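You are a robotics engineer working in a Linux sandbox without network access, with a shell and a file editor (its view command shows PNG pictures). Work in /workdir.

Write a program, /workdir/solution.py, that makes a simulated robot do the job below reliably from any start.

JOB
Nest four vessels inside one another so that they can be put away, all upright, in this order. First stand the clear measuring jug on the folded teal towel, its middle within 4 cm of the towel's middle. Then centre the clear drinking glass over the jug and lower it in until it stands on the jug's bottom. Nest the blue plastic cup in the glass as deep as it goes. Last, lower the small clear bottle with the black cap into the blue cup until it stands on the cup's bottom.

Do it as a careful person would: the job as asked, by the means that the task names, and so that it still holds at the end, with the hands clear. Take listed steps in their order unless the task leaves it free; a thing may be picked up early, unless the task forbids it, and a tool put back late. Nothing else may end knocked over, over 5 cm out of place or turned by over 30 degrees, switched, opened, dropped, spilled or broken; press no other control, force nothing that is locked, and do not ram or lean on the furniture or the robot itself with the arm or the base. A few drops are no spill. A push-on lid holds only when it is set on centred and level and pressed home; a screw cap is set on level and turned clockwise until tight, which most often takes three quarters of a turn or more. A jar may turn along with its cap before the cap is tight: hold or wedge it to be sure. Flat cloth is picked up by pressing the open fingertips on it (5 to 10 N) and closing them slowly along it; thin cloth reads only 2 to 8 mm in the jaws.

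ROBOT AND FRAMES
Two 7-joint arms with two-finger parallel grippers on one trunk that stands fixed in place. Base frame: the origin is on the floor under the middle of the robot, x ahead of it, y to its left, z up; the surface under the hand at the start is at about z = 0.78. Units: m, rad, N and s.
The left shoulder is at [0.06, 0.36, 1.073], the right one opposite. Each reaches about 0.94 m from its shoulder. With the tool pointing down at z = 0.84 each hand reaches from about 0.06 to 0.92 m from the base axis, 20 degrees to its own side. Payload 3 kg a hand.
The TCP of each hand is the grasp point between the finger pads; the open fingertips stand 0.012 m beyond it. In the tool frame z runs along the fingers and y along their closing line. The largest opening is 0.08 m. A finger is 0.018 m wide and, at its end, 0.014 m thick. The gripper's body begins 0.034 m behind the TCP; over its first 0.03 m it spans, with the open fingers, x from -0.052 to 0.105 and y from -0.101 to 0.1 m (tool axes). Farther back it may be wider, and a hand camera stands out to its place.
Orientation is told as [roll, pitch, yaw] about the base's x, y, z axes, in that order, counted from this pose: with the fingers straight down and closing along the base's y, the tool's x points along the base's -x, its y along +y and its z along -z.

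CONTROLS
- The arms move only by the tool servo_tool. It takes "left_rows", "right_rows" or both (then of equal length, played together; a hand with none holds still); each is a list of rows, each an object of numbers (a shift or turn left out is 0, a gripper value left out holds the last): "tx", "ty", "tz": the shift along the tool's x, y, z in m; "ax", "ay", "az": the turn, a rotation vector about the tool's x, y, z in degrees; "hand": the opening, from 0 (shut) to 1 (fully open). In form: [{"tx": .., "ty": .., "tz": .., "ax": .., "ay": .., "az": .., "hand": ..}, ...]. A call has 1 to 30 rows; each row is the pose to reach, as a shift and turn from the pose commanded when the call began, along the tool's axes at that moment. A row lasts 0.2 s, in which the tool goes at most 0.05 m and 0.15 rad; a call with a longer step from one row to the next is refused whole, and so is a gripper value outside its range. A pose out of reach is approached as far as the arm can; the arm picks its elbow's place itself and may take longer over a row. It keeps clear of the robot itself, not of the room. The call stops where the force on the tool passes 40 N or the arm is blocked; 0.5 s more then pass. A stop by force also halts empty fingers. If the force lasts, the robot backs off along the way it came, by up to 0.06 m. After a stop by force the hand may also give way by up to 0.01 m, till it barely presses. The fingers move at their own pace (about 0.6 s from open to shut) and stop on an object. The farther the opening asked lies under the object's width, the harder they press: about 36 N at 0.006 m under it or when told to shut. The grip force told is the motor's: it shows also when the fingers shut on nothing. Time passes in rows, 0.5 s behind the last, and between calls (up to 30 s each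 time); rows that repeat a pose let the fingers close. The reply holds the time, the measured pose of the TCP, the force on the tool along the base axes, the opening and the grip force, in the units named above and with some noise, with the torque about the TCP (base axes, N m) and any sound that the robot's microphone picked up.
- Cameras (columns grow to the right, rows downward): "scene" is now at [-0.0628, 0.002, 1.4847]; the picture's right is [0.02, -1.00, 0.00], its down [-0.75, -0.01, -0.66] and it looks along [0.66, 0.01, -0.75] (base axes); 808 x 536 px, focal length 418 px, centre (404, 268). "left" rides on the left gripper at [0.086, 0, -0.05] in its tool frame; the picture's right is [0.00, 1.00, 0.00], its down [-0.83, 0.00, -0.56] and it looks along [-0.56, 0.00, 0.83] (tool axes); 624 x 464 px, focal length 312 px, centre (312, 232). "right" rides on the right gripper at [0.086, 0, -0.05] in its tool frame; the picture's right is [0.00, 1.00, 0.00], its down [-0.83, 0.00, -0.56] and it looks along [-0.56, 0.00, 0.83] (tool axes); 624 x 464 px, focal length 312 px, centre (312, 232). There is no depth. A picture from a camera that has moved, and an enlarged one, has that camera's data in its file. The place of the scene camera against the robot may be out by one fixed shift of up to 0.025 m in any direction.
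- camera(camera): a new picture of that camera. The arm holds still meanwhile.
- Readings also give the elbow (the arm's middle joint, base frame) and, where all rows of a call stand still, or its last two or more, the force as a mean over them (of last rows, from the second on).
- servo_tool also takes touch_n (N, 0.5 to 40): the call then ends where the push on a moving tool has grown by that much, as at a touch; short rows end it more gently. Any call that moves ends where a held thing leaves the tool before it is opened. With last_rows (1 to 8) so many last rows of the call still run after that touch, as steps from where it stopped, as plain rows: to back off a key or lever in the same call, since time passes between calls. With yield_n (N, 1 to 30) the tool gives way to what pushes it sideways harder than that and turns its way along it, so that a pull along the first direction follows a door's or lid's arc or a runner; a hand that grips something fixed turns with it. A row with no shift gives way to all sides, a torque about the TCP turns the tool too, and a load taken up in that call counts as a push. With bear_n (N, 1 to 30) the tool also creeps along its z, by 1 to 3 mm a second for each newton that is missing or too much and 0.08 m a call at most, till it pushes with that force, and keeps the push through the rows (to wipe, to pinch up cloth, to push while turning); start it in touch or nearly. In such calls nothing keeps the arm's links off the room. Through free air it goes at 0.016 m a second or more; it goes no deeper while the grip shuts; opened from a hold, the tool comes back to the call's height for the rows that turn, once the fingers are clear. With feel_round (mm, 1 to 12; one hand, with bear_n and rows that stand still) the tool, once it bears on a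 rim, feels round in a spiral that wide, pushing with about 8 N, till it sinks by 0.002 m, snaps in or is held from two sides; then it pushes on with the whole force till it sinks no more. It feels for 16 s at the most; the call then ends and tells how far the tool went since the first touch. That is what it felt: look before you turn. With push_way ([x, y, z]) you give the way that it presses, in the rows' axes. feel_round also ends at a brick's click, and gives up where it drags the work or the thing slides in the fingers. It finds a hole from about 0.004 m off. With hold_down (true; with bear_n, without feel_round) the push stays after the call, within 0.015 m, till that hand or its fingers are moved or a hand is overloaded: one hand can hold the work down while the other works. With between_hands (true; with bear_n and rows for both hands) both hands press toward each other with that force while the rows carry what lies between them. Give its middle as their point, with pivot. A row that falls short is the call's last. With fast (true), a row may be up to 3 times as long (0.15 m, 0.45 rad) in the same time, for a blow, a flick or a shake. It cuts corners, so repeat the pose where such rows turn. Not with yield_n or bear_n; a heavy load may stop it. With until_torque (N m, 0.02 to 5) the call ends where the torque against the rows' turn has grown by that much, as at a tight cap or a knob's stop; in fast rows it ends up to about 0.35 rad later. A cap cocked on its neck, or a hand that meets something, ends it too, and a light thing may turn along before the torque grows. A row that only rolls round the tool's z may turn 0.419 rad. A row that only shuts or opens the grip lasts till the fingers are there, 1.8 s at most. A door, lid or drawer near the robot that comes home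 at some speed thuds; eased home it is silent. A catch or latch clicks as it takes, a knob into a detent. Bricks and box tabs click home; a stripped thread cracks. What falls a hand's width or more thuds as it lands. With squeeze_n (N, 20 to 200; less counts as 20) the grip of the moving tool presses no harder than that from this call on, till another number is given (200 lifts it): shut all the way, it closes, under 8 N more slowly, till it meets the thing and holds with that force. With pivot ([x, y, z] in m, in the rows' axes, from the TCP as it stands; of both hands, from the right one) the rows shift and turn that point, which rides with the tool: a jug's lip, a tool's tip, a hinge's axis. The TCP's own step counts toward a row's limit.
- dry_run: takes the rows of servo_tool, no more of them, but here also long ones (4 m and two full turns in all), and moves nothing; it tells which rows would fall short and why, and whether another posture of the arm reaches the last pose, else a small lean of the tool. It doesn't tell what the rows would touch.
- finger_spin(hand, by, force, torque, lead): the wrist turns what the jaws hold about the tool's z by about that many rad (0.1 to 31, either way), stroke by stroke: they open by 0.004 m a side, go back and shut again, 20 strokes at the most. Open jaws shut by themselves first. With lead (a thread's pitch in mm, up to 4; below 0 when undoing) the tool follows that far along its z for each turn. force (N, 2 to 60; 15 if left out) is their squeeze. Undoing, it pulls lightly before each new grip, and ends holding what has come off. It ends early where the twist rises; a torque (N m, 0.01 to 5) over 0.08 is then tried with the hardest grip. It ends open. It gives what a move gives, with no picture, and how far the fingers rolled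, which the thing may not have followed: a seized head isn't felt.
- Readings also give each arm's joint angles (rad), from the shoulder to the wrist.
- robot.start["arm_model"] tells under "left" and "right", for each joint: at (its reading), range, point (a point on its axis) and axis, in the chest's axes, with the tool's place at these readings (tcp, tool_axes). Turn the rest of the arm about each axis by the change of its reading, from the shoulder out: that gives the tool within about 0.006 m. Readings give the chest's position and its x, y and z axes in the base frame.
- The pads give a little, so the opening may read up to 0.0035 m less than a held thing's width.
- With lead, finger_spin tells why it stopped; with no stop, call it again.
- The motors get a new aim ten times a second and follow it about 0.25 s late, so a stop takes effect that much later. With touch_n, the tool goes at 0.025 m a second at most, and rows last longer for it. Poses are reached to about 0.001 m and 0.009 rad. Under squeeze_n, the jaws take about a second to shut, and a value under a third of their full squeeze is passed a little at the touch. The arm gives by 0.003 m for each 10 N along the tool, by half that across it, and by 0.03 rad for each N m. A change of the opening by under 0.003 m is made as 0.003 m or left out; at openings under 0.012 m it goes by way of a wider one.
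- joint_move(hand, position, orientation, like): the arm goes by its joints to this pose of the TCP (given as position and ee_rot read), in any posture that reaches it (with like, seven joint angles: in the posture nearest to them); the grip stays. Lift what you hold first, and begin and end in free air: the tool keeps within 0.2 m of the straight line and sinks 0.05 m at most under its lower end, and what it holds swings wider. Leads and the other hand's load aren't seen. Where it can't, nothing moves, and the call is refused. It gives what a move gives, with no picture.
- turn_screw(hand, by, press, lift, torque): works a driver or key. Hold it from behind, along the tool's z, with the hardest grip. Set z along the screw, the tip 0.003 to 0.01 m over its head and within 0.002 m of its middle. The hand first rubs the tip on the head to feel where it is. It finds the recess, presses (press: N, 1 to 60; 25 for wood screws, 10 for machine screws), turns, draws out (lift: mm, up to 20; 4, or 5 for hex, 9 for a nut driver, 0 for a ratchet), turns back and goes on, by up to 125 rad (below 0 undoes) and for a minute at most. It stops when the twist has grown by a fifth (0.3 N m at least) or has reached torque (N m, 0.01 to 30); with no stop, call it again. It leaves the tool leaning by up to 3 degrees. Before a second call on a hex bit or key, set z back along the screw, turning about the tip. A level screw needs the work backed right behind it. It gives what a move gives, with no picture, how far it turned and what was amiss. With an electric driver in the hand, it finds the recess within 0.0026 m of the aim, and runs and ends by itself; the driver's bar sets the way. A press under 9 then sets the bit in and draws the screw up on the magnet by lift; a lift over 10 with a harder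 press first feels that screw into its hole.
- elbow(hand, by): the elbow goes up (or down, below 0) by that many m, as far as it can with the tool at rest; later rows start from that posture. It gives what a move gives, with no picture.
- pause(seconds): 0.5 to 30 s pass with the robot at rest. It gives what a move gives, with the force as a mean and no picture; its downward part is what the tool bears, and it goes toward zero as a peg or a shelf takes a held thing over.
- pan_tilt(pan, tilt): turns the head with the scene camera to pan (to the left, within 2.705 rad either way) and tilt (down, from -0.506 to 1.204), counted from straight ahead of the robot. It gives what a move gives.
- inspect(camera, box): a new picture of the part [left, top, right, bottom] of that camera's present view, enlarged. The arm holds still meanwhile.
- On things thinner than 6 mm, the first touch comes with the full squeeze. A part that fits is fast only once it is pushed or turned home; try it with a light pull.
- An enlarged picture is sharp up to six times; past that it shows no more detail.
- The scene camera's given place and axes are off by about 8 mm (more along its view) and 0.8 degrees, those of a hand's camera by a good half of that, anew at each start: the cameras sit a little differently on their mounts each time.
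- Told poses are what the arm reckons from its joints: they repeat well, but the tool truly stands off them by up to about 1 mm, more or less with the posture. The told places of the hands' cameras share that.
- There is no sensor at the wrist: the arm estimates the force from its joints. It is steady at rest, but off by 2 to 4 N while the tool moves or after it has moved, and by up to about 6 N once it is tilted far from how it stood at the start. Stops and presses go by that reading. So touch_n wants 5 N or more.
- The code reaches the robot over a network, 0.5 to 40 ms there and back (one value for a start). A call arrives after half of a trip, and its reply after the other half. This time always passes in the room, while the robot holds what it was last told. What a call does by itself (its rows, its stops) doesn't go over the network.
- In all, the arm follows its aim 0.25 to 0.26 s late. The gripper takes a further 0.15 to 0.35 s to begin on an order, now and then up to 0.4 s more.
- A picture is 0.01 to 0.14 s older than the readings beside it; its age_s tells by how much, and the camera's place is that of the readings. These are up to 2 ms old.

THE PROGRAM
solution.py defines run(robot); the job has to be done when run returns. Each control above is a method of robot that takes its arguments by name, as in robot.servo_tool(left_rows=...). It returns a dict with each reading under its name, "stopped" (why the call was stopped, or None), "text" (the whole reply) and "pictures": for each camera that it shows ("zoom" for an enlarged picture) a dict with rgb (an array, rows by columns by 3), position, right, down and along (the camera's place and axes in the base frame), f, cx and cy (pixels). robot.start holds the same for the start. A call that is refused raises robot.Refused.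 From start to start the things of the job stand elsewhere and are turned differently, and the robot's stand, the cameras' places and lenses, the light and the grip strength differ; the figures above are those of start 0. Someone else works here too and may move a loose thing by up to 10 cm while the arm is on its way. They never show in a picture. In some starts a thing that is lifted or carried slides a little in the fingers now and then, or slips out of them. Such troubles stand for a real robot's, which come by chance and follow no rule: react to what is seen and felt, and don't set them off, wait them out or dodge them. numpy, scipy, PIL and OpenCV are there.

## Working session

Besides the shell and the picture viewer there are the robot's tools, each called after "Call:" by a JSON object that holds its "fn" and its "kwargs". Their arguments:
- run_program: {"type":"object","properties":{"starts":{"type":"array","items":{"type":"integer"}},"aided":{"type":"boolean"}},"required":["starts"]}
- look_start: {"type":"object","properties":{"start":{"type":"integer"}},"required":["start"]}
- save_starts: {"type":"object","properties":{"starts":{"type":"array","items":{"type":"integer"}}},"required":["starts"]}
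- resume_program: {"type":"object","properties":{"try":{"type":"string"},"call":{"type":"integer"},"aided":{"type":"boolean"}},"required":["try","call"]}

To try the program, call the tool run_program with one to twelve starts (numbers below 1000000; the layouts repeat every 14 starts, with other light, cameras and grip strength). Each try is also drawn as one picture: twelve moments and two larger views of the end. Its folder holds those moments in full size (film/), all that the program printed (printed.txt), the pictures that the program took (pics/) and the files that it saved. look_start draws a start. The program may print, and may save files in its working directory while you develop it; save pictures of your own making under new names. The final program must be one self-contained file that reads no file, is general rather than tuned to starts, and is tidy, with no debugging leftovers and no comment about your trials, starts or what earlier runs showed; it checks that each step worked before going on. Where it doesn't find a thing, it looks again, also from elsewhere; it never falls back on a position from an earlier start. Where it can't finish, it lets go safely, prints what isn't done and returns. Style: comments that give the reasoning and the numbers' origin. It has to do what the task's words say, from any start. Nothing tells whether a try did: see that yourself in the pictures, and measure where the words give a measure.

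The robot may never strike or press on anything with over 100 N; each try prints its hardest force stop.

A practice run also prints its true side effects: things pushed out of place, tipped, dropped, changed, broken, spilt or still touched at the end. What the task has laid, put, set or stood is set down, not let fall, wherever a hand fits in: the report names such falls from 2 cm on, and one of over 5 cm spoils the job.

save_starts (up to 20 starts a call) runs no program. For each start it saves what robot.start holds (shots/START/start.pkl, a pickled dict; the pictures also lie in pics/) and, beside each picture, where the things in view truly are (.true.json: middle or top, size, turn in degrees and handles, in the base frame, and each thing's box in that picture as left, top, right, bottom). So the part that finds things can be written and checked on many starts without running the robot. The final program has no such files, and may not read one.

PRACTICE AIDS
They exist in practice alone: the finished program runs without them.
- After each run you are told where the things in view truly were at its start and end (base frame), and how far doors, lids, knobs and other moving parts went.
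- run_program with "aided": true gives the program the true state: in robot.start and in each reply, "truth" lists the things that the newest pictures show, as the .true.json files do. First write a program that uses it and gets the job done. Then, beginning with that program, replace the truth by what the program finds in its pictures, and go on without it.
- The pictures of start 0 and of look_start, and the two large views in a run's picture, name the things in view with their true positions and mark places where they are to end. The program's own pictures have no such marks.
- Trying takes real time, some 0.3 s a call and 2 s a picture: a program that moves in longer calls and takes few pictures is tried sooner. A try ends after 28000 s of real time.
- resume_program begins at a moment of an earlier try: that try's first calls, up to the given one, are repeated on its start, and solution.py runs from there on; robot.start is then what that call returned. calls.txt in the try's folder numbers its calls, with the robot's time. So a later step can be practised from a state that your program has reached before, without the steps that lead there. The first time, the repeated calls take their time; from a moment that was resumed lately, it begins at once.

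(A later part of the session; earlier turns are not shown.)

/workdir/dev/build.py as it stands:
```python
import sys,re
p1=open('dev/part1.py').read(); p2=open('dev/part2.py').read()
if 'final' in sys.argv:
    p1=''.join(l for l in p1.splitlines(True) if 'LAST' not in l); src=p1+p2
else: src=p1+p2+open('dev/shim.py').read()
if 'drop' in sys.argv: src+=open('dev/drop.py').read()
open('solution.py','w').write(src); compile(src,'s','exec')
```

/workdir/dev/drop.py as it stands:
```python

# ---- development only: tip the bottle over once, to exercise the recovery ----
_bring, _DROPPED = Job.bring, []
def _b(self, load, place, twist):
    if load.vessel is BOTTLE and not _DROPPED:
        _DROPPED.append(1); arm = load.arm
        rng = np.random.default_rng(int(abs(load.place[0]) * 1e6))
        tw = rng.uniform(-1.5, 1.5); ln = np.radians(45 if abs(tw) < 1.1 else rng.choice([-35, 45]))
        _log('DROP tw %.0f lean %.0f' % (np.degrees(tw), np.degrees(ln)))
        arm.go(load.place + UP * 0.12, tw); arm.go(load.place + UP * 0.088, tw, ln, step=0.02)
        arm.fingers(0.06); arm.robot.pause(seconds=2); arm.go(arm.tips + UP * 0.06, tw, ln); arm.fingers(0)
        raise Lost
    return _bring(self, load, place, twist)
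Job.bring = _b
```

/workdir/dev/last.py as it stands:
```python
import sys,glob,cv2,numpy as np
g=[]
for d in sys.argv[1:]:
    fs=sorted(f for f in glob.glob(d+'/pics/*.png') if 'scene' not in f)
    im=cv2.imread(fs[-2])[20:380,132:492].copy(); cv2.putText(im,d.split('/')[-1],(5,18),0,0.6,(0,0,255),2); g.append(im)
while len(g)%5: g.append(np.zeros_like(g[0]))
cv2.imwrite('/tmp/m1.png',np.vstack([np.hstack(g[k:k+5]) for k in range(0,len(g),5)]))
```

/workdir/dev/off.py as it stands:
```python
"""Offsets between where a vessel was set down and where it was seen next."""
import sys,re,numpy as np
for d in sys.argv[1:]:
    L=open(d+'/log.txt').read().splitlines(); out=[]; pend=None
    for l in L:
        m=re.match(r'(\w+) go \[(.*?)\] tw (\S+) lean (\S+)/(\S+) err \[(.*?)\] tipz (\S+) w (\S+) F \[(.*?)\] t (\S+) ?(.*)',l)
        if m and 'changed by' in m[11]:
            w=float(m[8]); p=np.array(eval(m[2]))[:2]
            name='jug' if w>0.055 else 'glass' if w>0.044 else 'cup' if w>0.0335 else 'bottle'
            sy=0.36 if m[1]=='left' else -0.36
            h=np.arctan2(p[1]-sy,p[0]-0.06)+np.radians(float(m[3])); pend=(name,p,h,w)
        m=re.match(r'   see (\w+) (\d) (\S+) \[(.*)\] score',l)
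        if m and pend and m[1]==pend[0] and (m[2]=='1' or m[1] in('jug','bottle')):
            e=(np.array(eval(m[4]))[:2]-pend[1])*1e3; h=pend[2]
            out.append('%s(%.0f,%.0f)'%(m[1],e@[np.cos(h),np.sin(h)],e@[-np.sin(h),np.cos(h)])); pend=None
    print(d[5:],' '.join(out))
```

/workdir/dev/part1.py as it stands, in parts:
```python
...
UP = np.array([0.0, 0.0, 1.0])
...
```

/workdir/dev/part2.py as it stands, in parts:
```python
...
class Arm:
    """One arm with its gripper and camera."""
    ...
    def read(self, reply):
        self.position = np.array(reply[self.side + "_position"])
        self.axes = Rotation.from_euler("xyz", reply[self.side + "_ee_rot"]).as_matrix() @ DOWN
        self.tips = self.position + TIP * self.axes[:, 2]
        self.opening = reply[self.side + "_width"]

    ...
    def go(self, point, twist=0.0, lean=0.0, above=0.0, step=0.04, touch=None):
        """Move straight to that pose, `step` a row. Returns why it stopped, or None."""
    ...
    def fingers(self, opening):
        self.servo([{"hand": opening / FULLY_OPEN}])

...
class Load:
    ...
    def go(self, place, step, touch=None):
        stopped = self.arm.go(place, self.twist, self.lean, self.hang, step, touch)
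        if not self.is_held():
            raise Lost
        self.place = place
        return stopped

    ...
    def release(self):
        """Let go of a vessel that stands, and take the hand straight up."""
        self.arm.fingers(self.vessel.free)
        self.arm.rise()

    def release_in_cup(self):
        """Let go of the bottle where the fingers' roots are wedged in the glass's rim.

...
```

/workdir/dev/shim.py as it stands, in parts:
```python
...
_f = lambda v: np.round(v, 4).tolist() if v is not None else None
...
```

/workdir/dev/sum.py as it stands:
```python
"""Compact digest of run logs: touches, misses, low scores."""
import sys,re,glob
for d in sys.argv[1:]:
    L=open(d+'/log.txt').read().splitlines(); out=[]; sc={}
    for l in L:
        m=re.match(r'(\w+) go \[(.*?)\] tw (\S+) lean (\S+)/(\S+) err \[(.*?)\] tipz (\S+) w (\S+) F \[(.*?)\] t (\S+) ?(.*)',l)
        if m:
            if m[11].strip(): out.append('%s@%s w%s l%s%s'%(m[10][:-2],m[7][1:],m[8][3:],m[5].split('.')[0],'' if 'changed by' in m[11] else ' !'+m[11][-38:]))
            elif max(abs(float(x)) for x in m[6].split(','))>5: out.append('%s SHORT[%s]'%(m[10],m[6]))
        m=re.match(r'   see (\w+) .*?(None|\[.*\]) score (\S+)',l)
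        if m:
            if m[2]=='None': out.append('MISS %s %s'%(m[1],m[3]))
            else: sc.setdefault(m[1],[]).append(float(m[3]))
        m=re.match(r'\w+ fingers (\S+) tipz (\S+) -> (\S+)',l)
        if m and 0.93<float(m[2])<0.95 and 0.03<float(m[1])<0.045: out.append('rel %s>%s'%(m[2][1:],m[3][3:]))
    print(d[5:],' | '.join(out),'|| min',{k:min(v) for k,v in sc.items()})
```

Call:
{"fn": "resume_program", "kwargs": {"try": "019_start2", "call": 50, "aided": true}}

```text
start 2: the program ran to its end; ended at 89 s after 7 calls; force stops 0; side effects: none; picture: runs/024_start2/film.png
truly, at the start (base frame, m): measuring jug middle [0.685, 0.456, 0.852], turned 107.0 degrees; folded hand towel middle [0.718, 0.049, 0.807], turned -124.0 degrees; tooth glass middle [0.645, -0.205, 0.845], turned -37.0 degrees; plastic cup middle [0.859, -0.266, 0.83], turned 86.0 degrees; travel bottle middle [0.71, -0.35, 0.819], turned 180.0 degrees; travel bottle cap middle [0.71, -0.35, 0.854], turned 180.0 degrees
truly, at the end (base frame, m): measuring jug middle [0.716, 0.052, 0.908], turned 88.0 degrees; folded hand towel middle [0.718, 0.049, 0.807], turned -124.0 degrees; tooth glass middle [0.713, 0.038, 0.904], turned -20.0 degrees; plastic cup middle [0.859, -0.266, 0.83], turned 86.0 degrees; travel bottle middle [0.71, -0.35, 0.819], turned 180.0 degrees; sponge middle [0.93, -0.13, 0.796]; electric toothbrush middle [1.028, 0.163, 0.795], turned -80.0 degrees
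0.0464 w 0.0466 tips [0.7134, 0.0383, 0.9531] [('glass', [0.713, 0.038, 0.904], 0), ('g jug', [0.716, 0.052, 0.908], 0)]
0.015 w 0.0155 tips [0.7135, 0.0383, 0.9531] [('glass', [0.713, 0.038, 0.904], 0), ('g jug', [0.716, 0.052, 0.908], 0)]
up w 0.0155 tips [0.7138, 0.0379, 1.0304] [('glass', [0.713, 0.038, 0.904], 0), ('g jug', [0.716, 0.052, 0.908], 0)]
```

Call:
{"fn": "resume_program", "kwargs": {"try": "019_start2", "call": 72, "aided": true}}

```text
start 2: the program ran to its end; ended at 123 s after 7 calls; force stops 0; side effects: none; picture: runs/025_start2/film.png
truly, at the start (base frame, m): measuring jug middle [0.685, 0.456, 0.852], turned 107.0 degrees; folded hand towel middle [0.718, 0.049, 0.807], turned -124.0 degrees; tooth glass middle [0.645, -0.205, 0.845], turned -37.0 degrees; plastic cup middle [0.859, -0.266, 0.83], turned 86.0 degrees; travel bottle middle [0.71, -0.35, 0.819], turned 180.0 degrees; travel bottle cap middle [0.71, -0.35, 0.854], turned 180.0 degrees
truly, at the end (base frame, m): measuring jug middle [0.713, 0.056, 0.908], turned 88.0 degrees; folded hand towel middle [0.718, 0.049, 0.807], turned -124.0 degrees; tooth glass middle [0.711, 0.042, 0.904], turned -20.0 degrees; plastic cup middle [0.859, -0.266, 0.83], turned 86.0 degrees; travel bottle middle [0.71, -0.35, 0.819], turned 180.0 degrees; sponge middle [0.93, -0.13, 0.796]; electric toothbrush middle [1.028, 0.163, 0.795], turned -80.0 degrees
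0.0464 w 0.0466 tips [0.7114, 0.0423, 0.952] [('glass', [0.711, 0.042, 0.904], 0), ('g jug', [0.713, 0.056, 0.908], 0)]
0.015 w 0.0155 tips [0.7115, 0.0423, 0.9521] [('glass', [0.711, 0.042, 0.904], 0), ('g jug', [0.713, 0.056, 0.908], 0)]
up w 0.0155 tips [0.7117, 0.0415, 1.0303] [('glass', [0.711, 0.042, 0.904], 0), ('g jug', [0.713, 0.056, 0.908], 0)]
```

```bash
cd /workdir && python3 - <<'EOF'
s=open('dev/part2.py').read()
old='''        """Let go of a vessel that stands, and take the hand straight up."""
        self.arm.fingers(self.vessel.free)
'''
new='''        """Let go of a vessel that stands, and take the hand straight up."""
        # Fingers that leave a hard grip in one stroke can carry the vessel along, so they
        # first ease off by a little more than the 3.5 mm that the pads give.
        self.arm.fingers(self.arm.opening + np.copysign(0.004, self.vessel.free - self.arm.opening))
        self.arm.fingers(self.vessel.free)
'''
assert old in s
open('dev/part2.py','w').write(s.replace(old,new))
EOF
python3 dev/build.py drop
```

```text
(no output)
```

Call:
{"fn": "run_program", "kwargs": {"starts": [2,3,5,7,8,13], "aided": true}}

```text
start 2: the program ran to its end; ended at 280 s after 180 calls; force stops 0; side effects: none; picture: runs/026_start2/film.png
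truly, at the start (base frame, m): measuring jug middle [0.685, 0.456, 0.852], turned 107.0 degrees; folded hand towel middle [0.718, 0.049, 0.807], turned -124.0 degrees; tooth glass middle [0.645, -0.205, 0.845], turned -37.0 degrees; plastic cup middle [0.859, -0.266, 0.83], turned 86.0 degrees; travel bottle middle [0.71, -0.35, 0.819], turned 180.0 degrees; travel bottle cap middle [0.71, -0.35, 0.854], turned 180.0 degrees
truly, at the end (base frame, m): measuring jug middle [0.717, 0.053, 0.908], turned 88.0 degrees; folded hand towel middle [0.718, 0.049, 0.807], turned -124.0 degrees; tooth glass middle [0.714, 0.045, 0.904], turned -16.0 degrees; plastic cup middle [0.714, 0.045, 0.9], turned 117.0 degrees
truly, parts that move: dryer switch slides from 0 (shut) to 12 (open) mm: 0 at the start, 0 to 0 on the way, 0 at the end; left top drawer slides from 0 (shut) to 380 (open) mm: 0 at the start, 0 to 0 on the way, 0 at the end; monday lid turns from 0 (shut) to 115 (open) degrees: -0 at the start, -0 to -0 on the way, -0 at the end; tuesday lid turns from 0 (shut) to 115 (open) degrees: -0 at the start, -0 to -0 on the way, -0 at the end; thursday lid turns from 0 (shut) to 115 (open) degrees: -0 at the start, -0 to -0 on the way, -0 at the end; friday lid turns from 0 (shut) to 115 (open) degrees: -0 at the start, -0 to -0 on the way, -0 at the end; saturday lid turns from 0 (shut) to 115 (open) degrees: -0 at the start, -0 to -0 on the way, -0 at the end; sunday lid turns from 0 (shut) to 115 (open) degrees: -0 at the start, -0 to -0 on the way, -0 at the end
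The bottle slipped out of the fingers.
Done: bottle in cup in glass in jug, on the towel.

start 3: the program ran to its end; ended at 276 s after 180 calls; force stops 0; side effects: none; picture: runs/026_start3/film.png
truly, at the start (base frame, m): measuring jug middle [0.778, 0.449, 0.852], turned -80.0 degrees; folded hand towel middle [0.701, 0.055, 0.807], turned 85.0 degrees; tooth glass middle [0.667, -0.258, 0.845], turned -9.0 degrees; plastic cup middle [0.802, -0.32, 0.83], turned -81.0 degrees; travel bottle middle [0.71, -0.4, 0.819], turned -180.0 degrees; travel bottle cap middle [0.71, -0.4, 0.854], turned 180.0 degrees
truly, at the end (base frame, m): measuring jug middle [0.703, 0.046, 0.908], turned -93.0 degrees; folded hand towel middle [0.701, 0.055, 0.807], turned 85.0 degrees; tooth glass middle [0.703, 0.062, 0.904], turned 14.0 degrees; plastic cup middle [0.703, 0.062, 0.9], turned -50.0 degrees
truly, parts that move: dryer switch slides from 0 (shut) to 12 (open) mm: 0 at the start, 0 to 0 on the way, 0 at the end; left top drawer slides from 0 (shut) to 380 (open) mm: 0 at the start, 0 to 0 on the way, 0 at the end; toothbrush button slides from 0 (shut) to 2 (open) mm: -0 at the start, -0 to -0 on the way, -0 at the end; monday lid turns from 0 (shut) to 115 (open) degrees: -0 at the start, -0 to -0 on the way, -0 at the end; tuesday lid turns from 0 (shut) to 115 (open) degrees: -0 at the start, -0 to -0 on the way, -0 at the end; wednesday lid turns from 0 (shut) to 115 (open) degrees: -0 at the start, -0 to -0 on the way, -0 at the end; thursday lid turns from 0 (shut) to 115 (open) degrees: -0 at the start, -0 to -0 on the way, -0 at the end; friday lid turns from 0 (shut) to 115 (open) degrees: -0 at the start, -0 to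 -0 on the way, -0 at the end
The bottle slipped out of the fingers.
Done: bottle in cup in glass in jug, on the towel.

start 5: the program ran to its end; ended at 316 s after 210 calls; force stops 0; side effects: none; picture: runs/026_start5/film.png
truly, at the start (base frame, m): measuring jug middle [0.827, 0.288, 0.852], turned 170.0 degrees; folded hand towel middle [0.73, 0.004, 0.807], turned 175.0 degrees; tooth glass middle [0.804, -0.206, 0.845], turned 28.0 degrees; plastic cup middle [0.846, -0.404, 0.83], turned 179.0 degrees; travel bottle middle [0.71, -0.35, 0.819], turned -180.0 degrees; travel bottle cap middle [0.71, -0.35, 0.854], turned 180.0 degrees
truly, at the end (base frame, m): measuring jug middle [0.727, 0.008, 0.908], turned 107.0 degrees; folded hand towel middle [0.73, 0.004, 0.807], turned 175.0 degrees; tooth glass middle [0.732, -0.005, 0.904], turned 44.0 degrees; plastic cup middle [0.732, -0.005, 0.9], turned -151.0 degrees
truly, parts that move: dryer switch slides from 0 (shut) to 12 (open) mm: 0 at the start, 0 to 0 on the way, 0 at the end; toothbrush button slides from 0 (shut) to 2 (open) mm: -0 at the start, -0 to -0 on the way, -0 at the end; left top drawer slides from 0 (shut) to 380 (open) mm: 0 at the start, 0 to 0 on the way, 0 at the end; monday lid turns from 0 (shut) to 115 (open) degrees: -0 at the start, -0 to -0 on the way, -0 at the end; tuesday lid turns from 0 (shut) to 115 (open) degrees: -0 at the start, -0 to -0 on the way, -0 at the end; wednesday lid turns from 0 (shut) to 115 (open) degrees: -0 at the start, -0 to -0 on the way, -0 at the end; thursday lid turns from 0 (shut) to 115 (open) degrees: -0 at the start, -0 to -0 on the way, -0 at the end; friday lid turns from 0 (shut) to 115 (open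) degrees: -0 at the start, -0 to -0 on the way, -0 at the end
The bottle slipped out of the fingers.
The bottle slipped out of the fingers.
Done: bottle in cup in glass in jug, on the towel.

start 7: the program ran to its end; ended at 284 s after 187 calls; force stops 0; side effects: none; picture: runs/026_start7/film.png
truly, at the start (base frame, m): measuring jug middle [0.661, 0.305, 0.852], turned 92.0 degrees; folded hand towel middle [0.721, -0.003, 0.807], turned -101.0 degrees; tooth glass middle [0.819, -0.23, 0.845], turned 79.0 degrees; plastic cup middle [0.693, -0.223, 0.83], turned -129.0 degrees; travel bottle middle [0.71, -0.4, 0.819], turned -180.0 degrees; travel bottle cap middle [0.71, -0.4, 0.854], turned 180.0 degrees
truly, at the end (base frame, m): measuring jug middle [0.726, 0.002, 0.908], turned 84.0 degrees; folded hand towel middle [0.721, -0.003, 0.807], turned -100.0 degrees; tooth glass middle [0.723, -0.014, 0.904], turned 97.0 degrees; plastic cup middle [0.723, -0.014, 0.9], turned -115.0 degrees
truly, parts that move: dryer switch slides from 0 (shut) to 12 (open) mm: 0 at the start, 0 to 0 on the way, 0 at the end; left top drawer slides from 0 (shut) to 380 (open) mm: 0 at the start, 0 to 0 on the way, 0 at the end; monday lid turns from 0 (shut) to 115 (open) degrees: -0 at the start, -0 to -0 on the way, -0 at the end; tuesday lid turns from 0 (shut) to 115 (open) degrees: -0 at the start, -0 to -0 on the way, -0 at the end; wednesday lid turns from 0 (shut) to 115 (open) degrees: -0 at the start, -0 to -0 on the way, -0 at the end; toothbrush button slides from 0 (shut) to 2 (open) mm: -0 at the start, -0 to -0 on the way, -0 at the end; thursday lid turns from 0 (shut) to 115 (open) degrees: -0 at the start, -0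 to -0 on the way, -0 at the end; friday lid turns from 0 (shut) to 115 (open) degrees: -0 at the start, -0 to -0 on the way, -0 at the end
The bottle slipped out of the fingers.
Done: bottle in cup in glass in jug, on the towel.

start 8: the program ran to its end; ended at 276 s after 180 calls; force stops 0; side effects: none; picture: runs/026_start8/film.png
truly, at the start (base frame, m): measuring jug middle [0.771, 0.322, 0.852], turned 136.0 degrees; folded hand towel middle [0.803, 0.041, 0.807], turned 5.0 degrees; tooth glass middle [0.774, -0.195, 0.845], turned -109.0 degrees; plastic cup middle [0.87, -0.465, 0.83], turned 92.0 degrees; travel bottle middle [0.76, -0.35, 0.819], turned -180.0 degrees; travel bottle cap middle [0.76, -0.35, 0.854], turned 180.0 degrees
truly, at the end (base frame, m): measuring jug middle [0.778, 0.045, 0.908], turned 115.0 degrees; folded hand towel middle [0.803, 0.041, 0.807], turned 5.0 degrees; tooth glass middle [0.785, 0.035, 0.904], turned -96.0 degrees; plastic cup middle [0.785, 0.035, 0.9], turned 116.0 degrees
truly, parts that move: dryer switch slides from 0 (shut) to 12 (open) mm: 0 at the start, 0 to 0 on the way, 0 at the end; toothbrush button slides from 0 (shut) to 2 (open) mm: -0 at the start, -0 to -0 on the way, -0 at the end; left top drawer slides from 0 (shut) to 380 (open) mm: 0 at the start, 0 to 0 on the way, 0 at the end; monday lid turns from 0 (shut) to 115 (open) degrees: -0 at the start, -0 to -0 on the way, -0 at the end; tuesday lid turns from 0 (shut) to 115 (open) degrees: -0 at the start, -0 to -0 on the way, -0 at the end; wednesday lid turns from 0 (shut) to 115 (open) degrees: -0 at the start, -0 to -0 on the way, -0 at the end; thursday lid turns from 0 (shut) to 115 (open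) degrees: -0 at the start, -0 to -0 on the way, -0 at the end; friday lid turns from 0 (shut) to 115 (open) degrees: -0 at the start, -0 to -0 on the way, -0 at the end
The bottle slipped out of the fingers.
Done: bottle in cup in glass in jug, on the towel.

start 13: the program ran to its end; ended at 349 s after 227 calls; force stops 0; side effects: none; picture: runs/026_start13/film.png
truly, at the start (base frame, m): measuring jug middle [0.784, 0.219, 0.852], turned -91.0 degrees; folded hand towel middle [0.769, -0.036, 0.807], turned -85.0 degrees; tooth glass middle [0.696, -0.283, 0.845], turned -79.0 degrees; plastic cup middle [0.83, -0.342, 0.83], turned 29.0 degrees; travel bottle middle [0.71, -0.4, 0.819], turned -180.0 degrees; travel bottle cap middle [0.71, -0.4, 0.854], turned 180.0 degrees
truly, at the end (base frame, m): measuring jug middle [0.759, -0.048, 0.908], turned -95.0 degrees; folded hand towel middle [0.769, -0.036, 0.807], turned -85.0 degrees; tooth glass middle [0.757, -0.035, 0.904], turned -64.0 degrees; plastic cup middle [0.757, -0.035, 0.9], turned 45.0 degrees
truly, parts that move: dryer switch slides from 0 (shut) to 12 (open) mm: 0 at the start, 0 to 0 on the way, 0 at the end; toothbrush button slides from 0 (shut) to 2 (open) mm: -0 at the start, -0 to -0 on the way, -0 at the end; left top drawer slides from 0 (shut) to 380 (open) mm: 0 at the start, 0 to 0 on the way, 0 at the end; monday lid turns from 0 (shut) to 115 (open) degrees: -0 at the start, -0 to -0 on the way, -0 at the end; tuesday lid turns from 0 (shut) to 115 (open) degrees: -0 at the start, -0 to -0 on the way, -0 at the end; wednesday lid turns from 0 (shut) to 115 (open) degrees: -0 at the start, -0 to -0 on the way, -0 at the end; thursday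 lid turns from 0 (shut) to 115 (open) degrees: -0 at the start, -0 to -0 on the way, -0 at the end; friday lid turns from 0 (shut) to 115 (open) degrees: -0 at the start, -0 to -0 on the way, -0 at the end
The bottle slipped out of the fingers.
The bottle slipped out of the fingers.
Done: bottle in cup in glass in jug, on the towel.
```

```bash
cd /workdir && python3 dev/sum.py runs/026_* && python3 dev/off.py runs/026_* && grep -h "DROP\|fallen" runs/026_*/log.txt; for s in 5 13; do echo == $s; sed -n '/lean 50.0/,$p' runs/026_start$s/log.txt | grep -v picture | grep -v "go \[0.62\|go \[0.52, \|go \[0.7, " | cut -c1-210 | sed -n 8,48p; done; python3 dev/last.py runs/026_* runs/019_start[01]
```

```text
026_start13 39@.9379 w6 l2 | 84@.9529 w501 l0 | 119@.9427 w368 l0 | rel .9429>324 | MISS bottle 0.20 | MISS bottle 0.33 | MISS bottle 0.36 | 196@.7945 w32 l0 | 218@.8868 w l-40 !ld thing left the tool; the commanded  | MISS bottle 0.21 | MISS bottle 0.30 | MISS bottle 0.38 | 271@.7951 w322 l0 | 302@.8508 w322 l50 | 331@.9387 w32 l0 | rel .9412>352 || min {'jug': 0.54, 'glass': 0.59, 'cup': 0.72, 'bottle': 0.82, 'towel': 0.55}
026_start2 40@.9398 w594 l0 | 83@.9532 w502 l0 | 119@.9426 w362 l1 | rel .9424>324 | MISS bottle 0.40 | MISS bottle 0.36 | MISS bottle 0.32 | 200@.7949 w322 l0 | 231@.8516 w324 l50 | 261@.9384 w32 l0 | rel .9408>354 || min {'jug': 0.53, 'glass': 0.6, 'cup': 0.6, 'bottle': 0.82, 'towel': 0.6}
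026_start3 39@.9385 w598 l0 | 83@.9532 w496 l0 | 121@.9424 w359 l0 | rel .9424>315 | MISS bottle 0.23 | MISS bottle 0.42 | MISS bottle 0.37 | 195@.7955 w321 l0 | 227@.8511 w323 l50 | 256@.9385 w319 l0 | rel .9410>349 || min {'jug': 0.43, 'glass': 0.62, 'cup': 0.64, 'bottle': 0.84, 'towel': 0.67}
026_start5 40@.9383 w583 l0 | 85@.9532 w494 l0 | 121@.9428 w367 l0 | rel .9427>326 | MISS bottle 0.24 | MISS bottle 0.43 | MISS bottle 0.32 | 194@.7953 w322 l0 | 216@.8869 w l-40 !ld thing left the tool; the commanded  | MISS bottle 0.24 | MISS bottle 0.36 | MISS bottle 0.33 | 267@.8516 w322 l50 | 297@.9393 w322 l0 | rel .9421>358 || min {'jug': 0.55, 'glass': 0.55, 'cup': 0.74, 'bottle': 0.87, 'towel': 0.62}
026_start7 39@.9378 w585 l0 | 83@.9539 w507 l0 | 124@.9427 w366 l0 | rel .9427>333 | MISS bottle 0.34 | MISS bottle 0.31 | MISS bottle 0.30 | 202@.7945 w318 l0 | 233@.8526 w322 l50 | 264@.9384 w318 l0 | rel .9404>34 || min {'jug': 0.48, 'glass': 0.59, 'cup': 0.69, 'bottle': 0.83, 'towel': 0.65}
026_start8 37@.9384 w587 l1 | 79@.9534 w5 l8 | 117@.9463 w372 l8 | rel .9460>333 | MISS bottle 0.38 | MISS bottle 0.38 | MISS bottle 0.37 | 197@.7951 w318 l0 | 227@.8504 w32 l50 | 256@.9424 w32 l8 | rel .9452>362 || min {'jug': 0.46, 'glass': 0.52, 'cup': 0.72, 'bottle': 0.79, 'towel': 0.56}
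026_start13 jug(-1,-3) glass(-1,0) cup(-2,-1) bottle(-6,2) bottle(2,-0)
026_start2 jug(0,1) glass(2,3) cup(1,1) bottle(-7,2) bottle(2,3)
026_start3 jug(1,-2) glass(0,-0) cup(1,1) bottle(-7,0) bottle(2,-1)
026_start5 jug(1,-2) glass(1,-0) cup(-1,-0) bottle(-7,-0) bottle(2,-1)
026_start7 jug(3,-2) glass(-1,1) cup(-1,-2) bottle(-8,0) bottle(2,0)
026_start8 jug(-1,-1) glass(-0,1) cup(5,1) bottle(-6,1) bottle(1,1)
DROP tw 68 lean 45
   see fallen 6 [0.6842, -0.4364, 0.804] 245 score 0.61
   see fallen 1 [0.6857, -0.4369, 0.804] 245 score 0.71
   see fallen 1 [0.7083, -0.3976, 0.804] 266 score 0.66
   see fallen 6 [0.6962, -0.4269, 0.804] 264 score 0.61
   see fallen 1 [0.6977, -0.4249, 0.804] 264 score 0.72
   see fallen 1 [0.7088, -0.3986, 0.804] 265 score 0.67
DROP tw -75 lean -35
   see fallen 6 [0.7449, -0.4006, 0.804] 294 score 0.58
   see fallen 1 [0.7435, -0.4001, 0.804] 294 score 0.69
   see fallen 1 [0.709, -0.3509, 0.804] 270 score 0.67
DROP tw 12 lean 45
   see fallen 6 [0.6654, -0.4264, 0.804] 200 score 0.66
   see fallen 1 [0.6659, -0.4273, 0.804] 201 score 0.81
   see fallen 1 [0.7096, -0.3991, 0.804] 266 score 0.70
DROP tw 38 lean 45
   see fallen 6 [0.6545, -0.353, 0.804] 207 score 0.64
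   see fallen 1 [0.6531, -0.353, 0.804] 207 score 0.79
   see fallen 1 [0.7095, -0.3499, 0.804] 272 score 0.64
   see fallen 6 [0.7227, -0.3616, 0.804] 272 score 0.59
   see fallen 1 [0.7222, -0.362, 0.804] 273 score 0.64
DROP tw 61 lean 45
   see fallen 6 [0.6722, -0.4364, 0.804] 225 score 0.62
   see fallen 1 [0.6726, -0.4351, 0.804] 224 score 0.69
   see fallen 1 [0.7095, -0.3997, 0.804] 266 score 0.67
DROP tw 63 lean 45
   see fallen 6 [0.738, -0.3939, 0.804] 244 score 0.62
   see fallen 1 [0.7375, -0.3949, 0.804] 244 score 0.70
   see fallen 1 [0.7595, -0.3483, 0.804] 274 score 0.67
== 5
right go [0.7099, -0.3504, 1.03] tw 0 lean 0.0/0.0 err [0.6, -0.3, 0.7] tipz 1.0307 w 0.0502 F [0.3, 0.5, -0.3] t 275.4 
right fingers 0.08 tipz 1.0308 -> 0.08 F [0.8, 0.3, 0.2] t 276.5 
   see bottle 1 0.13 [0.7068, -0.3566, 0.861] score 0.95
right go [0.7068, -0.3566, 0.906] tw 0 lean 0.0/0.0 err [0.4, 0.3, -0.6] tipz 0.9054 w 0.08 F [0.7, 1.6, -1.7] t 278.1 
   see bottle 1 0.02 [0.7059, -0.3571, 0.861] score 0.93
right fingers 0.05 tipz 0.9055 -> 0.05 F [0.7, 1.7, -1.6] t 279.2 
right go [0.7059, -0.3571, 0.873] tw 0 lean 0.0/0.0 err [-0.2, 0.0, 0.3] tipz 0.8733 w 0.05 F [1.2, 1.2, 0.0] t 280.1 
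right go [0.7059, -0.3571, 0.853] tw 0 lean 0.0/0.0 err [0.0, 0.3, 0.0] tipz 0.8530 w 0.05 F [1.2, 1.7, 0.3] t 281.4 
   see bottle 1 0.02 [0.7062, -0.3566, 0.861] score 0.90
right fingers 0.0 tipz 0.8527 -> 0.0322 F [1.2, 1.7, 0.2] t 283.1 
right go [0.7059, -0.3571, 1.002] tw 0 lean 0.0/0.0 err [-0.1, 0.0, 0.8] tipz 1.0755 w 0.0322 F [0.6, 1.0, -2.6] t 285.2 
right go [0.7312, -0.0062, 1.002] tw 0 lean 0.0/0.0 err [-0.4, -0.0, -1.1] tipz 1.0736 w 0.0322 F [1.6, -0.8, -1.4] t 288.9 
   see jug 1 0.015 [0.7318, -0.0063, 0.98] score 0.55
right go [0.7312, -0.0062, 0.888] tw 0 lean 0.0/0.0 err [0.1, 0.2, 0.4] tipz 0.9611 w 0.0322 F [0.7, -0.2, -0.2] t 294.8 
right go [0.7312, -0.0062, 0.842] tw 0 lean 0.0/0.0 err [0.1, -0.0, 24.6] tipz 0.9393 w 0.0322 F [1.8, 0.0, 0.1] t 297.4  (right hand): the force on the tool changed by as much as
right fingers 0.0 tipz 0.9422 -> 0.0322 F [0.5, -0.1, -1.9] t 298.1 
right fingers 0.042 tipz 0.9421 -> 0.0358 F [0.4, 0.0, -1.2] t 303.6 
right fingers 0.02 tipz 0.9421 -> 0.0197 F [0.3, -0.2, -0.8] t 305.1 
right go [0.7315, -0.0059, 0.9721] tw 0 lean -0.2/-0.2 err [-1.2, -0.3, 0.1] tipz 0.9722 w 0.0197 F [1.5, 0.7, -1.9] t 306.5 
right go [0.7303, -0.0062, 1.03] tw 0 lean -0.2/-0.2 err [0.7, 0.8, -0.4] tipz 1.0296 w 0.0197 F [0.3, 1.3, -1.6] t 307.4 
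right go [0.7315, -0.0058, 1.03] tw 0 lean 0.0/0.0 err [-0.4, -1.2, -0.3] tipz 1.0297 w 0.0197 F [0.5, 0.3, -0.8] t 308.1 
right fingers 0.08 tipz 1.0297 -> 0.0799 F [0.4, 0.3, -0.8] t 309.6 
right go [0.7231, -0.0346, 1.08] tw 0 lean 0.0/0.0 err [0.2, 0.6, -0.3] tipz 1.0797 w 0.0799 F [1.3, 0.8, -2.0] t 310.5 
   see jug 2 0.02 [0.7317, -0.0062, 0.98] score 0.60
   handle 107
   see glass 2 0.025 [0.732, -0.0058, 0.9696] score 0.77
   see glass 1 0.006 [0.7325, -0.0055, 0.969] score 0.77
   see cup 2 0.025 [0.7315, -0.0064, 0.9501] score 0.92
   see cup 1 0.006 [0.7317, -0.0062, 0.95] score 0.92
   see bottle 2 0.025 [0.7336, -0.006, 0.9312] score 0.87
   see bottle 1 0.006 [0.732, -0.0066, 0.935] score 0.87
left go [0.55, 0.42, 1.18] tw 0 lean 0.0/0.0 err [1.2, -1.6, -0.9] tipz 1.1791 w 0.08 F [1.9, 1.2, 0.1] t 313.7 
right go [0.55, -0.42, 1.18] tw 0 lean 0.0/0.0 err [-1.2, 0.3, 0.2] tipz 1.1802 w 0.0799 F [2.1, 1.3, -0.2] t 316.4 
== 13
right fingers 0.08 tipz 1.0295 -> 0.08 F [1.4, -0.3, -0.4] t 311.6 
   see bottle 1 0.13 [0.7035, -0.4035, 0.861] score 0.96
right go [0.7035, -0.4035, 0.906] tw 0 lean 0.0/0.0 err [0.2, 1.1, 1.2] tipz 0.9072 w 0.08 F [0.7, 0.8, -2.1] t 313.1 
   see bottle 1 0.02 [0.7039, -0.4037, 0.861] score 0.94
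right fingers 0.05 tipz 0.9060 -> 0.0499 F [1.4, 0.6, -2.0] t 314.3 
right go [0.7039, -0.4037, 0.873] tw 0 lean 0.0/0.0 err [-0.2, -0.2, -0.6] tipz 0.8724 w 0.0499 F [0.1, 2.3, 0.4] t 315.2 
right go [0.7039, -0.4037, 0.853] tw 0 lean 0.0/0.0 err [0.2, 0.6, 0.6] tipz 0.8536 w 0.0499 F [0.0, 0.5, 0.5] t 316.5 
   see bottle 1 0.02 [0.7037, -0.4036, 0.861] score 0.93
right fingers 0.0 tipz 0.8537 -> 0.032 F [0.6, 0.5, 0.7] t 318.2 
right go [0.7039, -0.4037, 1.002] tw 0 lean 0.0/0.0 err [1.3, -0.6, -0.6] tipz 1.0751 w 0.032 F [1.2, 0.8, -2.8] t 320.4 
right go [0.7556, -0.036, 1.002] tw 0 lean 0.0/0.5 err [-1.1, 0.4, -0.5] tipz 1.0752 w 0.032 F [1.9, 0.2, -2.1] t 323.5 
   see jug 1 0.015 [0.7579, -0.0337, 0.98] score 0.55
right go [0.7556, -0.036, 0.888] tw 0 lean 0.0/0.0 err [-0.0, 0.6, -0.5] tipz 0.9612 w 0.032 F [0.8, -0.1, -0.6] t 328.7 
right go [0.7556, -0.036, 0.842] tw 0 lean 0.0/0.0 err [0.5, -0.1, 23.0] tipz 0.9387 w 0.032 F [1.5, 2.9, 0.8] t 331.4  (right hand): the force on the tool changed by as much as
right fingers 0.0 tipz 0.9411 -> 0.032 F [0.6, 1.4, -2.2] t 332.1 
right fingers 0.042 tipz 0.9412 -> 0.0352 F [0.9, 1.3, -1.4] t 337.6 
right fingers 0.02 tipz 0.9412 -> 0.0202 F [0.9, 1.0, -1.4] t 338.8 
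right go [0.7558, -0.036, 0.9712] tw 0 lean -0.1/-0.1 err [0.2, 0.2, -0.3] tipz 0.9709 w 0.0202 F [1.0, 1.7, -1.7] t 340.1 
right go [0.756, -0.0358, 1.03] tw 0 lean -0.1/-0.1 err [-0.4, -0.2, -0.4] tipz 1.0296 w 0.0202 F [0.8, 0.3, -1.8] t 341.1 
right go [0.7581, -0.0338, 1.03] tw 0 lean 0.0/0.0 err [0.2, 0.0, 0.7] tipz 1.0307 w 0.0202 F [0.1, 0.6, -1.7] t 342.1 
right fingers 0.08 tipz 1.0307 -> 0.08 F [0.1, 0.7, -1.7] t 343.4 
right go [0.7483, -0.0622, 1.08] tw 0 lean 0.0/0.0 err [-0.1, 0.3, -0.3] tipz 1.0797 w 0.08 F [1.3, 0.8, -1.9] t 344.4 
   see jug 2 0.02 [0.758, -0.0336, 0.98] score 0.58
   handle 266
   see glass 2 0.025 [0.7554, -0.0346, 0.9695] score 0.75
   see glass 1 0.006 [0.7556, -0.0343, 0.969] score 0.72
   see cup 2 0.025 [0.7563, -0.0344, 0.9482] score 0.90
   see cup 1 0.006 [0.7555, -0.0348, 0.95] score 0.87
   see bottle 2 0.025 [0.7571, -0.0354, 0.9311] score 0.82
   see bottle 1 0.006 [0.7554, -0.036, 0.935] score 0.85
left go [0.55, 0.42, 1.18] tw 0 lean 0.0/0.0 err [-0.7, -0.7, -1.0] tipz 1.1790 w 0.0798 F [0.7, 0.2, 0.5] t 346.6 
right go [0.55, -0.42, 1.18] tw 0 lean 0.0/0.0 err [-1.4, 0.1, 2.7] tipz 1.1827 w 0.08 F [2.0, 2.3, -1.8] t 349.4 
```

View /tmp/m1.png

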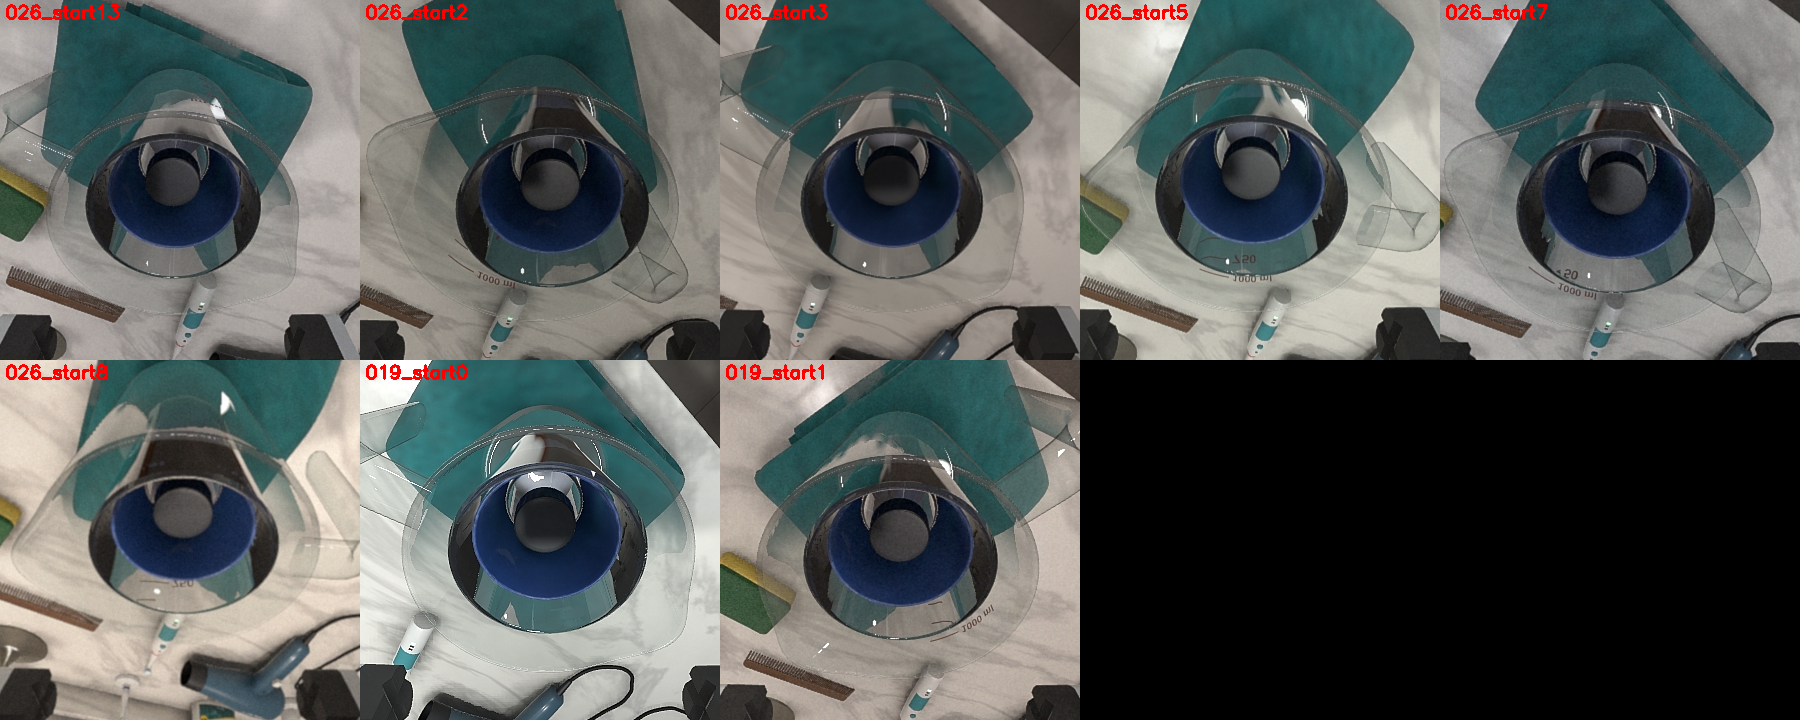

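```bash
cd /workdir && for s in 5 13; do grep -B7 -A3 "left the tool" runs/026_start$s/log.txt | cut -c1-230; echo; done; grep -B5 -A2 "left the tool" runs/014_start23/log.txt | cut -c1-230; grep -c "left the tool" runs/0*/log.txt | grep -v ":0"
```

```text
right go [0.7105, -0.389, 0.85] tw -90 lean -40.0/-40.0 err [-0.2, 0.8, 0.5] tipz 0.8505 w 0.08 F [0.7, 2.2, -0.4] t 209.1 
   picture right
   see fallen 1 [0.7095, -0.3499, 0.804] 272 score 0.64
right go [0.7104, -0.3756, 0.8346] tw -89 lean -40.0/-40.0 err [0.0, -1.3, -0.4] tipz 0.8342 w 0.08 F [0.2, 2.6, -0.1] t 211.0 
right fingers 0.06 tipz 0.8342 -> 0.06 F [0.2, 2.6, -0.2] t 212.2 
right go [0.7093, -0.3462, 0.7971] tw -89 lean -40.0/-40.0 err [0.1, 0.4, 0.2] tipz 0.7973 w 0.06 F [0.6, 0.1, 0.0] t 214.6 
right fingers 0.0 tipz 0.7974 -> 0.0322 F [0.4, -0.1, -0.1] t 215.7 
right go [0.7093, -0.3462, 0.87] tw -89 lean -40.0/-40.0 err [0.8, -0.3, -0.5] tipz 0.8869 w 0.0 F [-0.2, 2.3, -1.0] t 216.7 (right hand): the held thing left the tool; the commanded 
right go [0.7102, -0.3465, 0.9169] tw -89 lean -40.0/-40.0 err [-0.3, 0.5, 0.3] tipz 0.9172 w 0.0 F [-0.1, 2.8, -2.0] t 218.0 
right go [0.7099, -0.346, 1.03] tw -89 lean -40.0/-40.0 err [0.7, -1.0, -0.9] tipz 1.0291 w 0.0 F [0.8, 2.9, -1.0] t 219.3 
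right go [0.7316, -0.0058, 1.03] tw 0 lean 0.0/0.0 err [-1.1, -0.5, 0.9] tipz 1.0309 w 0.0 F [-0.5, 1.0, 1.1] t 222.8 

right go [0.7065, -0.4381, 0.85] tw -90 lean -40.0/-40.0 err [0.8, -0.5, -0.2] tipz 0.8498 w 0.08 F [1.6, 1.0, -1.2] t 211.2 
   picture right
   see fallen 1 [0.7083, -0.3976, 0.804] 266 score 0.66
right go [0.7066, -0.4232, 0.8346] tw -91 lean -40.0/-40.0 err [-0.7, 0.8, 1.2] tipz 0.8358 w 0.08 F [1.9, 0.3, -0.6] t 212.4 
right fingers 0.06 tipz 0.8357 -> 0.06 F [1.6, 0.3, -0.7] t 213.6 
right go [0.7086, -0.3938, 0.7971] tw -91 lean -40.0/-40.0 err [0.3, 0.0, -0.5] tipz 0.7966 w 0.06 F [1.6, 0.6, -0.3] t 216.1 
right fingers 0.0 tipz 0.7964 -> 0.0324 F [0.2, 1.1, -1.2] t 217.3 
right go [0.7086, -0.3938, 0.87] tw -91 lean -40.0/-40.0 err [-0.3, -0.7, 0.4] tipz 0.8868 w 0.0 F [2.7, 1.0, -1.7] t 218.5 (right hand): the held thing left the tool; the commanded 
right go [0.7083, -0.3945, 0.9168] tw -91 lean -40.2/-40.2 err [0.1, 0.1, 0.3] tipz 0.9171 w 0.0 F [2.6, -0.6, -4.6] t 219.9 
right go [0.7084, -0.3944, 1.03] tw -91 lean -40.2/-40.2 err [-0.2, -0.2, -0.8] tipz 1.0292 w 0.0 F [0.3, -0.6, -2.7] t 221.2 
right go [0.7581, -0.0337, 1.03] tw 0 lean 0.0/0.0 err [-0.3, -0.2, 0.8] tipz 1.0308 w 0.0 F [-0.3, 0.0, -1.4] t 224.9 

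right go [0.6616, -0.3506, 0.873] tw 0 lean 0.5/0.5 err [0.1, -0.4, 0.1] tipz 0.8731 w 0.0502 F [0.7, -0.5, 0.3] t 127.0 
right go [0.6616, -0.3506, 0.853] tw 0 lean 0.5/0.5 err [0.1, -0.6, 0.0] tipz 0.8530 w 0.0502 F [-0.2, 1.0, 1.1] t 128.3 
   picture right
   see bottle 1 0.02 [0.6619, -0.3503, 0.861] score 0.88
right fingers 0.0 tipz 0.8530 -> 0.0319 F [-0.2, 1.5, 0.9] t 130.0 
right go [0.6616, -0.3506, 1.002] tw 0 lean 0.5/0.5 err [0.1, 0.0, -122.0] tipz 0.9530 w 0.0 F [1.4, -0.5, 2.1] t 131.4 (right hand): the held thing left the tool; the commanded 
right go [0.6617, -0.3506, 0.983] tw -0 lean 0.6/0.6 err [0.1, 0.0, -0.0] tipz 0.9830 w 0.0 F [-0.1, 0.1, 1.0] t 132.7 
right go [0.6618, -0.3506, 1.03] tw -0 lean 0.6/0.6 err [-0.2, 0.0, 0.5] tipz 1.0305 w 0.0 F [-0.8, -1.0, 0.7] t 133.6 
runs/007_start0/log.txt:1
runs/007_start4/log.txt:1
runs/014_start23/log.txt:1
runs/017_start23/log.txt:1
runs/026_start13/log.txt:1
runs/026_start5/log.txt:1
```

```bash
cd /workdir && grep -h -B3 "left the tool" runs/007_start[04]/log.txt runs/017_start23/log.txt | cut -c1-200; python3 - <<'EOF'
import glob,re
for f in sorted(glob.glob('runs/019*/log.txt')+glob.glob('runs/026*/log.txt')):
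    L=open(f).read().splitlines(); out=[]
    for i,l in enumerate(L):
        if 'fingers 0.0 ' in l and 'tipz 0.79' in l:
            t0=float(re.search(r' t (\S+)',L[i-1])[1]); t1=float(re.search(r' t (\S+)',l)[1])
            out.append('%s %.1fs w%s %s'%('tilt' if '-40' in L[i-1] else 'top',t1-t0,re.search(r'-> (\S+)',l)[1],'SLIP' if 'left the' in L[i+1] else ''))
    print(f[5:-8],out)
EOF
ls runs/026_start5/pics | sed -n 60,110p | tr '\n' ' '; grep -n " 215.7 \| 216.7 \| 214.6 " runs/026_start5/calls.txt
```

```text
     jughover measuring jug [0.685, 0.391, 0.852] yaw -56.0 tilt 0
left to [0.6301 0.3714 0.8995] err [ 0.3 -0.  -0.2] F [-1.3, 0.2, -1.0] w 0.04 t 42.5 
grip 0.0 0.0044 36.0 [-0.6, 0.0, -1.3] t 43.6 None
left to [0.6301 0.3714 0.9795] err [-0.3 -0.1  0. ] F [-0.6, 1.3, -0.5] w 0.0 t 45.3 stopped in row 4 (left hand): the held thing left the tool; the commanded pose is now the 
--
     jughover measuring jug [0.732, 0.373, 0.852] yaw 113.0 tilt 0
left to [0.6857 0.3376 0.8995] err [ 0.2 -0.6  0.2] F [-1.2, 1.1, 2.1] w 0.04 t 38.7 
grip 0.0 0.0047 22.0 [-1.3, 1.5, 2.3] t 39.8 None
left to [0.6857 0.3376 0.9795] err [-0.3 -0.6  0.5] F [-0.1, -0.4, 1.0] w 0.0 t 41.4 stopped in row 4 (left hand): the held thing left the tool; the commanded pose is now the 
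--
      tiltheld [ 0.727 -0.199  0.817] [ 0.693 -0.209  0.818] tilt 89
right go [0.66, -0.35, 0.89] tw -162 lean -40.0/-40.0 err [-0.8, 2.0, -2.5] tipz 0.8875 w 0.0087 F [1.8, -1.9, -1.0] t 330.3 
      lifted [ 0.697 -0.294  0.839] [ 0.668 -0.303  0.856] tilt 60
right go [0.66, -0.35, 0.89] tw 0 lean 50.0/50.0 err [-0.5, 0.9, 0.4] tipz 0.8894 w 0.0 F [1.1, -2.1, 1.9] t 333.7  (right hand): the held thing left the tool; the commanded
019_start0 ['top 1.9s w0.0319 ', 'tilt 1.6s w0.0321 ']
019_start1 ['top 1.8s w0.0319 ', 'tilt 1.6s w0.0321 ']
019_start2 ['top 1.8s w0.032 ', 'tilt 2.0s w0.0324 ']
019_start3 ['top 1.7s w0.0321 ', 'tilt 1.9s w0.0323 ']
026_start13 ['top 1.6s w0.032 ', 'tilt 1.2s w0.0324 SLIP', 'top 1.9s w0.0322 ', 'tilt 1.6s w0.0322 ']
026_start2 ['top 1.7s w0.0322 ', 'tilt 1.6s w0.0324 ']
026_start3 ['top 1.3s w0.0321 ', 'tilt 1.1s w0.0323 ']
026_start5 ['top 1.6s w0.0322 ', 'tilt 1.1s w0.0322 SLIP', 'tilt 1.1s w0.0322 ']
026_start7 ['top 1.7s w0.0318 ', 'tilt 1.3s w0.0322 ']
026_start8 ['top 1.9s w0.032 ', 'tilt 1.2s w0.032 ']
104_right.png 108_right.json 108_right.png 122_right.json 122_right.png 124_right.json 124_right.png 127_right.json 127_right.png 129_left.json 129_left.png 131_left.json 131_left.png 133_left.json 133_left.png 135_right.json 135_right.png 138_right.json 138_right.png 140_right.json 140_right.png 145_right.json 145_right.png 165_right.json 165_right.png 177_right.json 177_right.png 179_right.json 179_right.png 181_right.json 181_right.png 183_left.json 183_left.png 185_left.json 185_left.png 188_left.json 188_left.png 190_right.json 190_right.png 192_right.json 192_right.png 194_right.json 194_right.png 199_right.json 199_right.png 215_right.json 215_right.png 218_right.json 218_right.png 222_right.json 222_right.png 144:144 214.6 s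 servo_tool
145:145 215.7 s servo_tool
146:146 216.7 s servo_tool
```

```bash
cd /workdir && cat > dev/exp2.py <<'EOF'
def run(robot):
    arm = Arm(robot, 'right')
    def shot(name):
        r = robot.camera(camera='right'); t = r['truth']
        T = {x['name']: x for x in (t['things'] if isinstance(t, dict) else t)}
        print(name, 'w', arm.opening, 'tips', _f(arm.tips), [(k[-5:], T[k]['centre'], T[k].get('tilt')) for k in ('travel bottle', 'travel bottle cap') if k in T])
    print(robot.start['right_finger_force'])
    st = arm.go(arm.tips + UP * 0.09, np.radians(-89), np.radians(-40), step=0.03); print(st, arm._r['right_finger_force']); shot('up')
    robot.pause(seconds=3); shot('later')
EOF
cat dev/part1.py dev/part2.py dev/shim.py dev/exp2.py > solution.py
```

```text
(no output)
```

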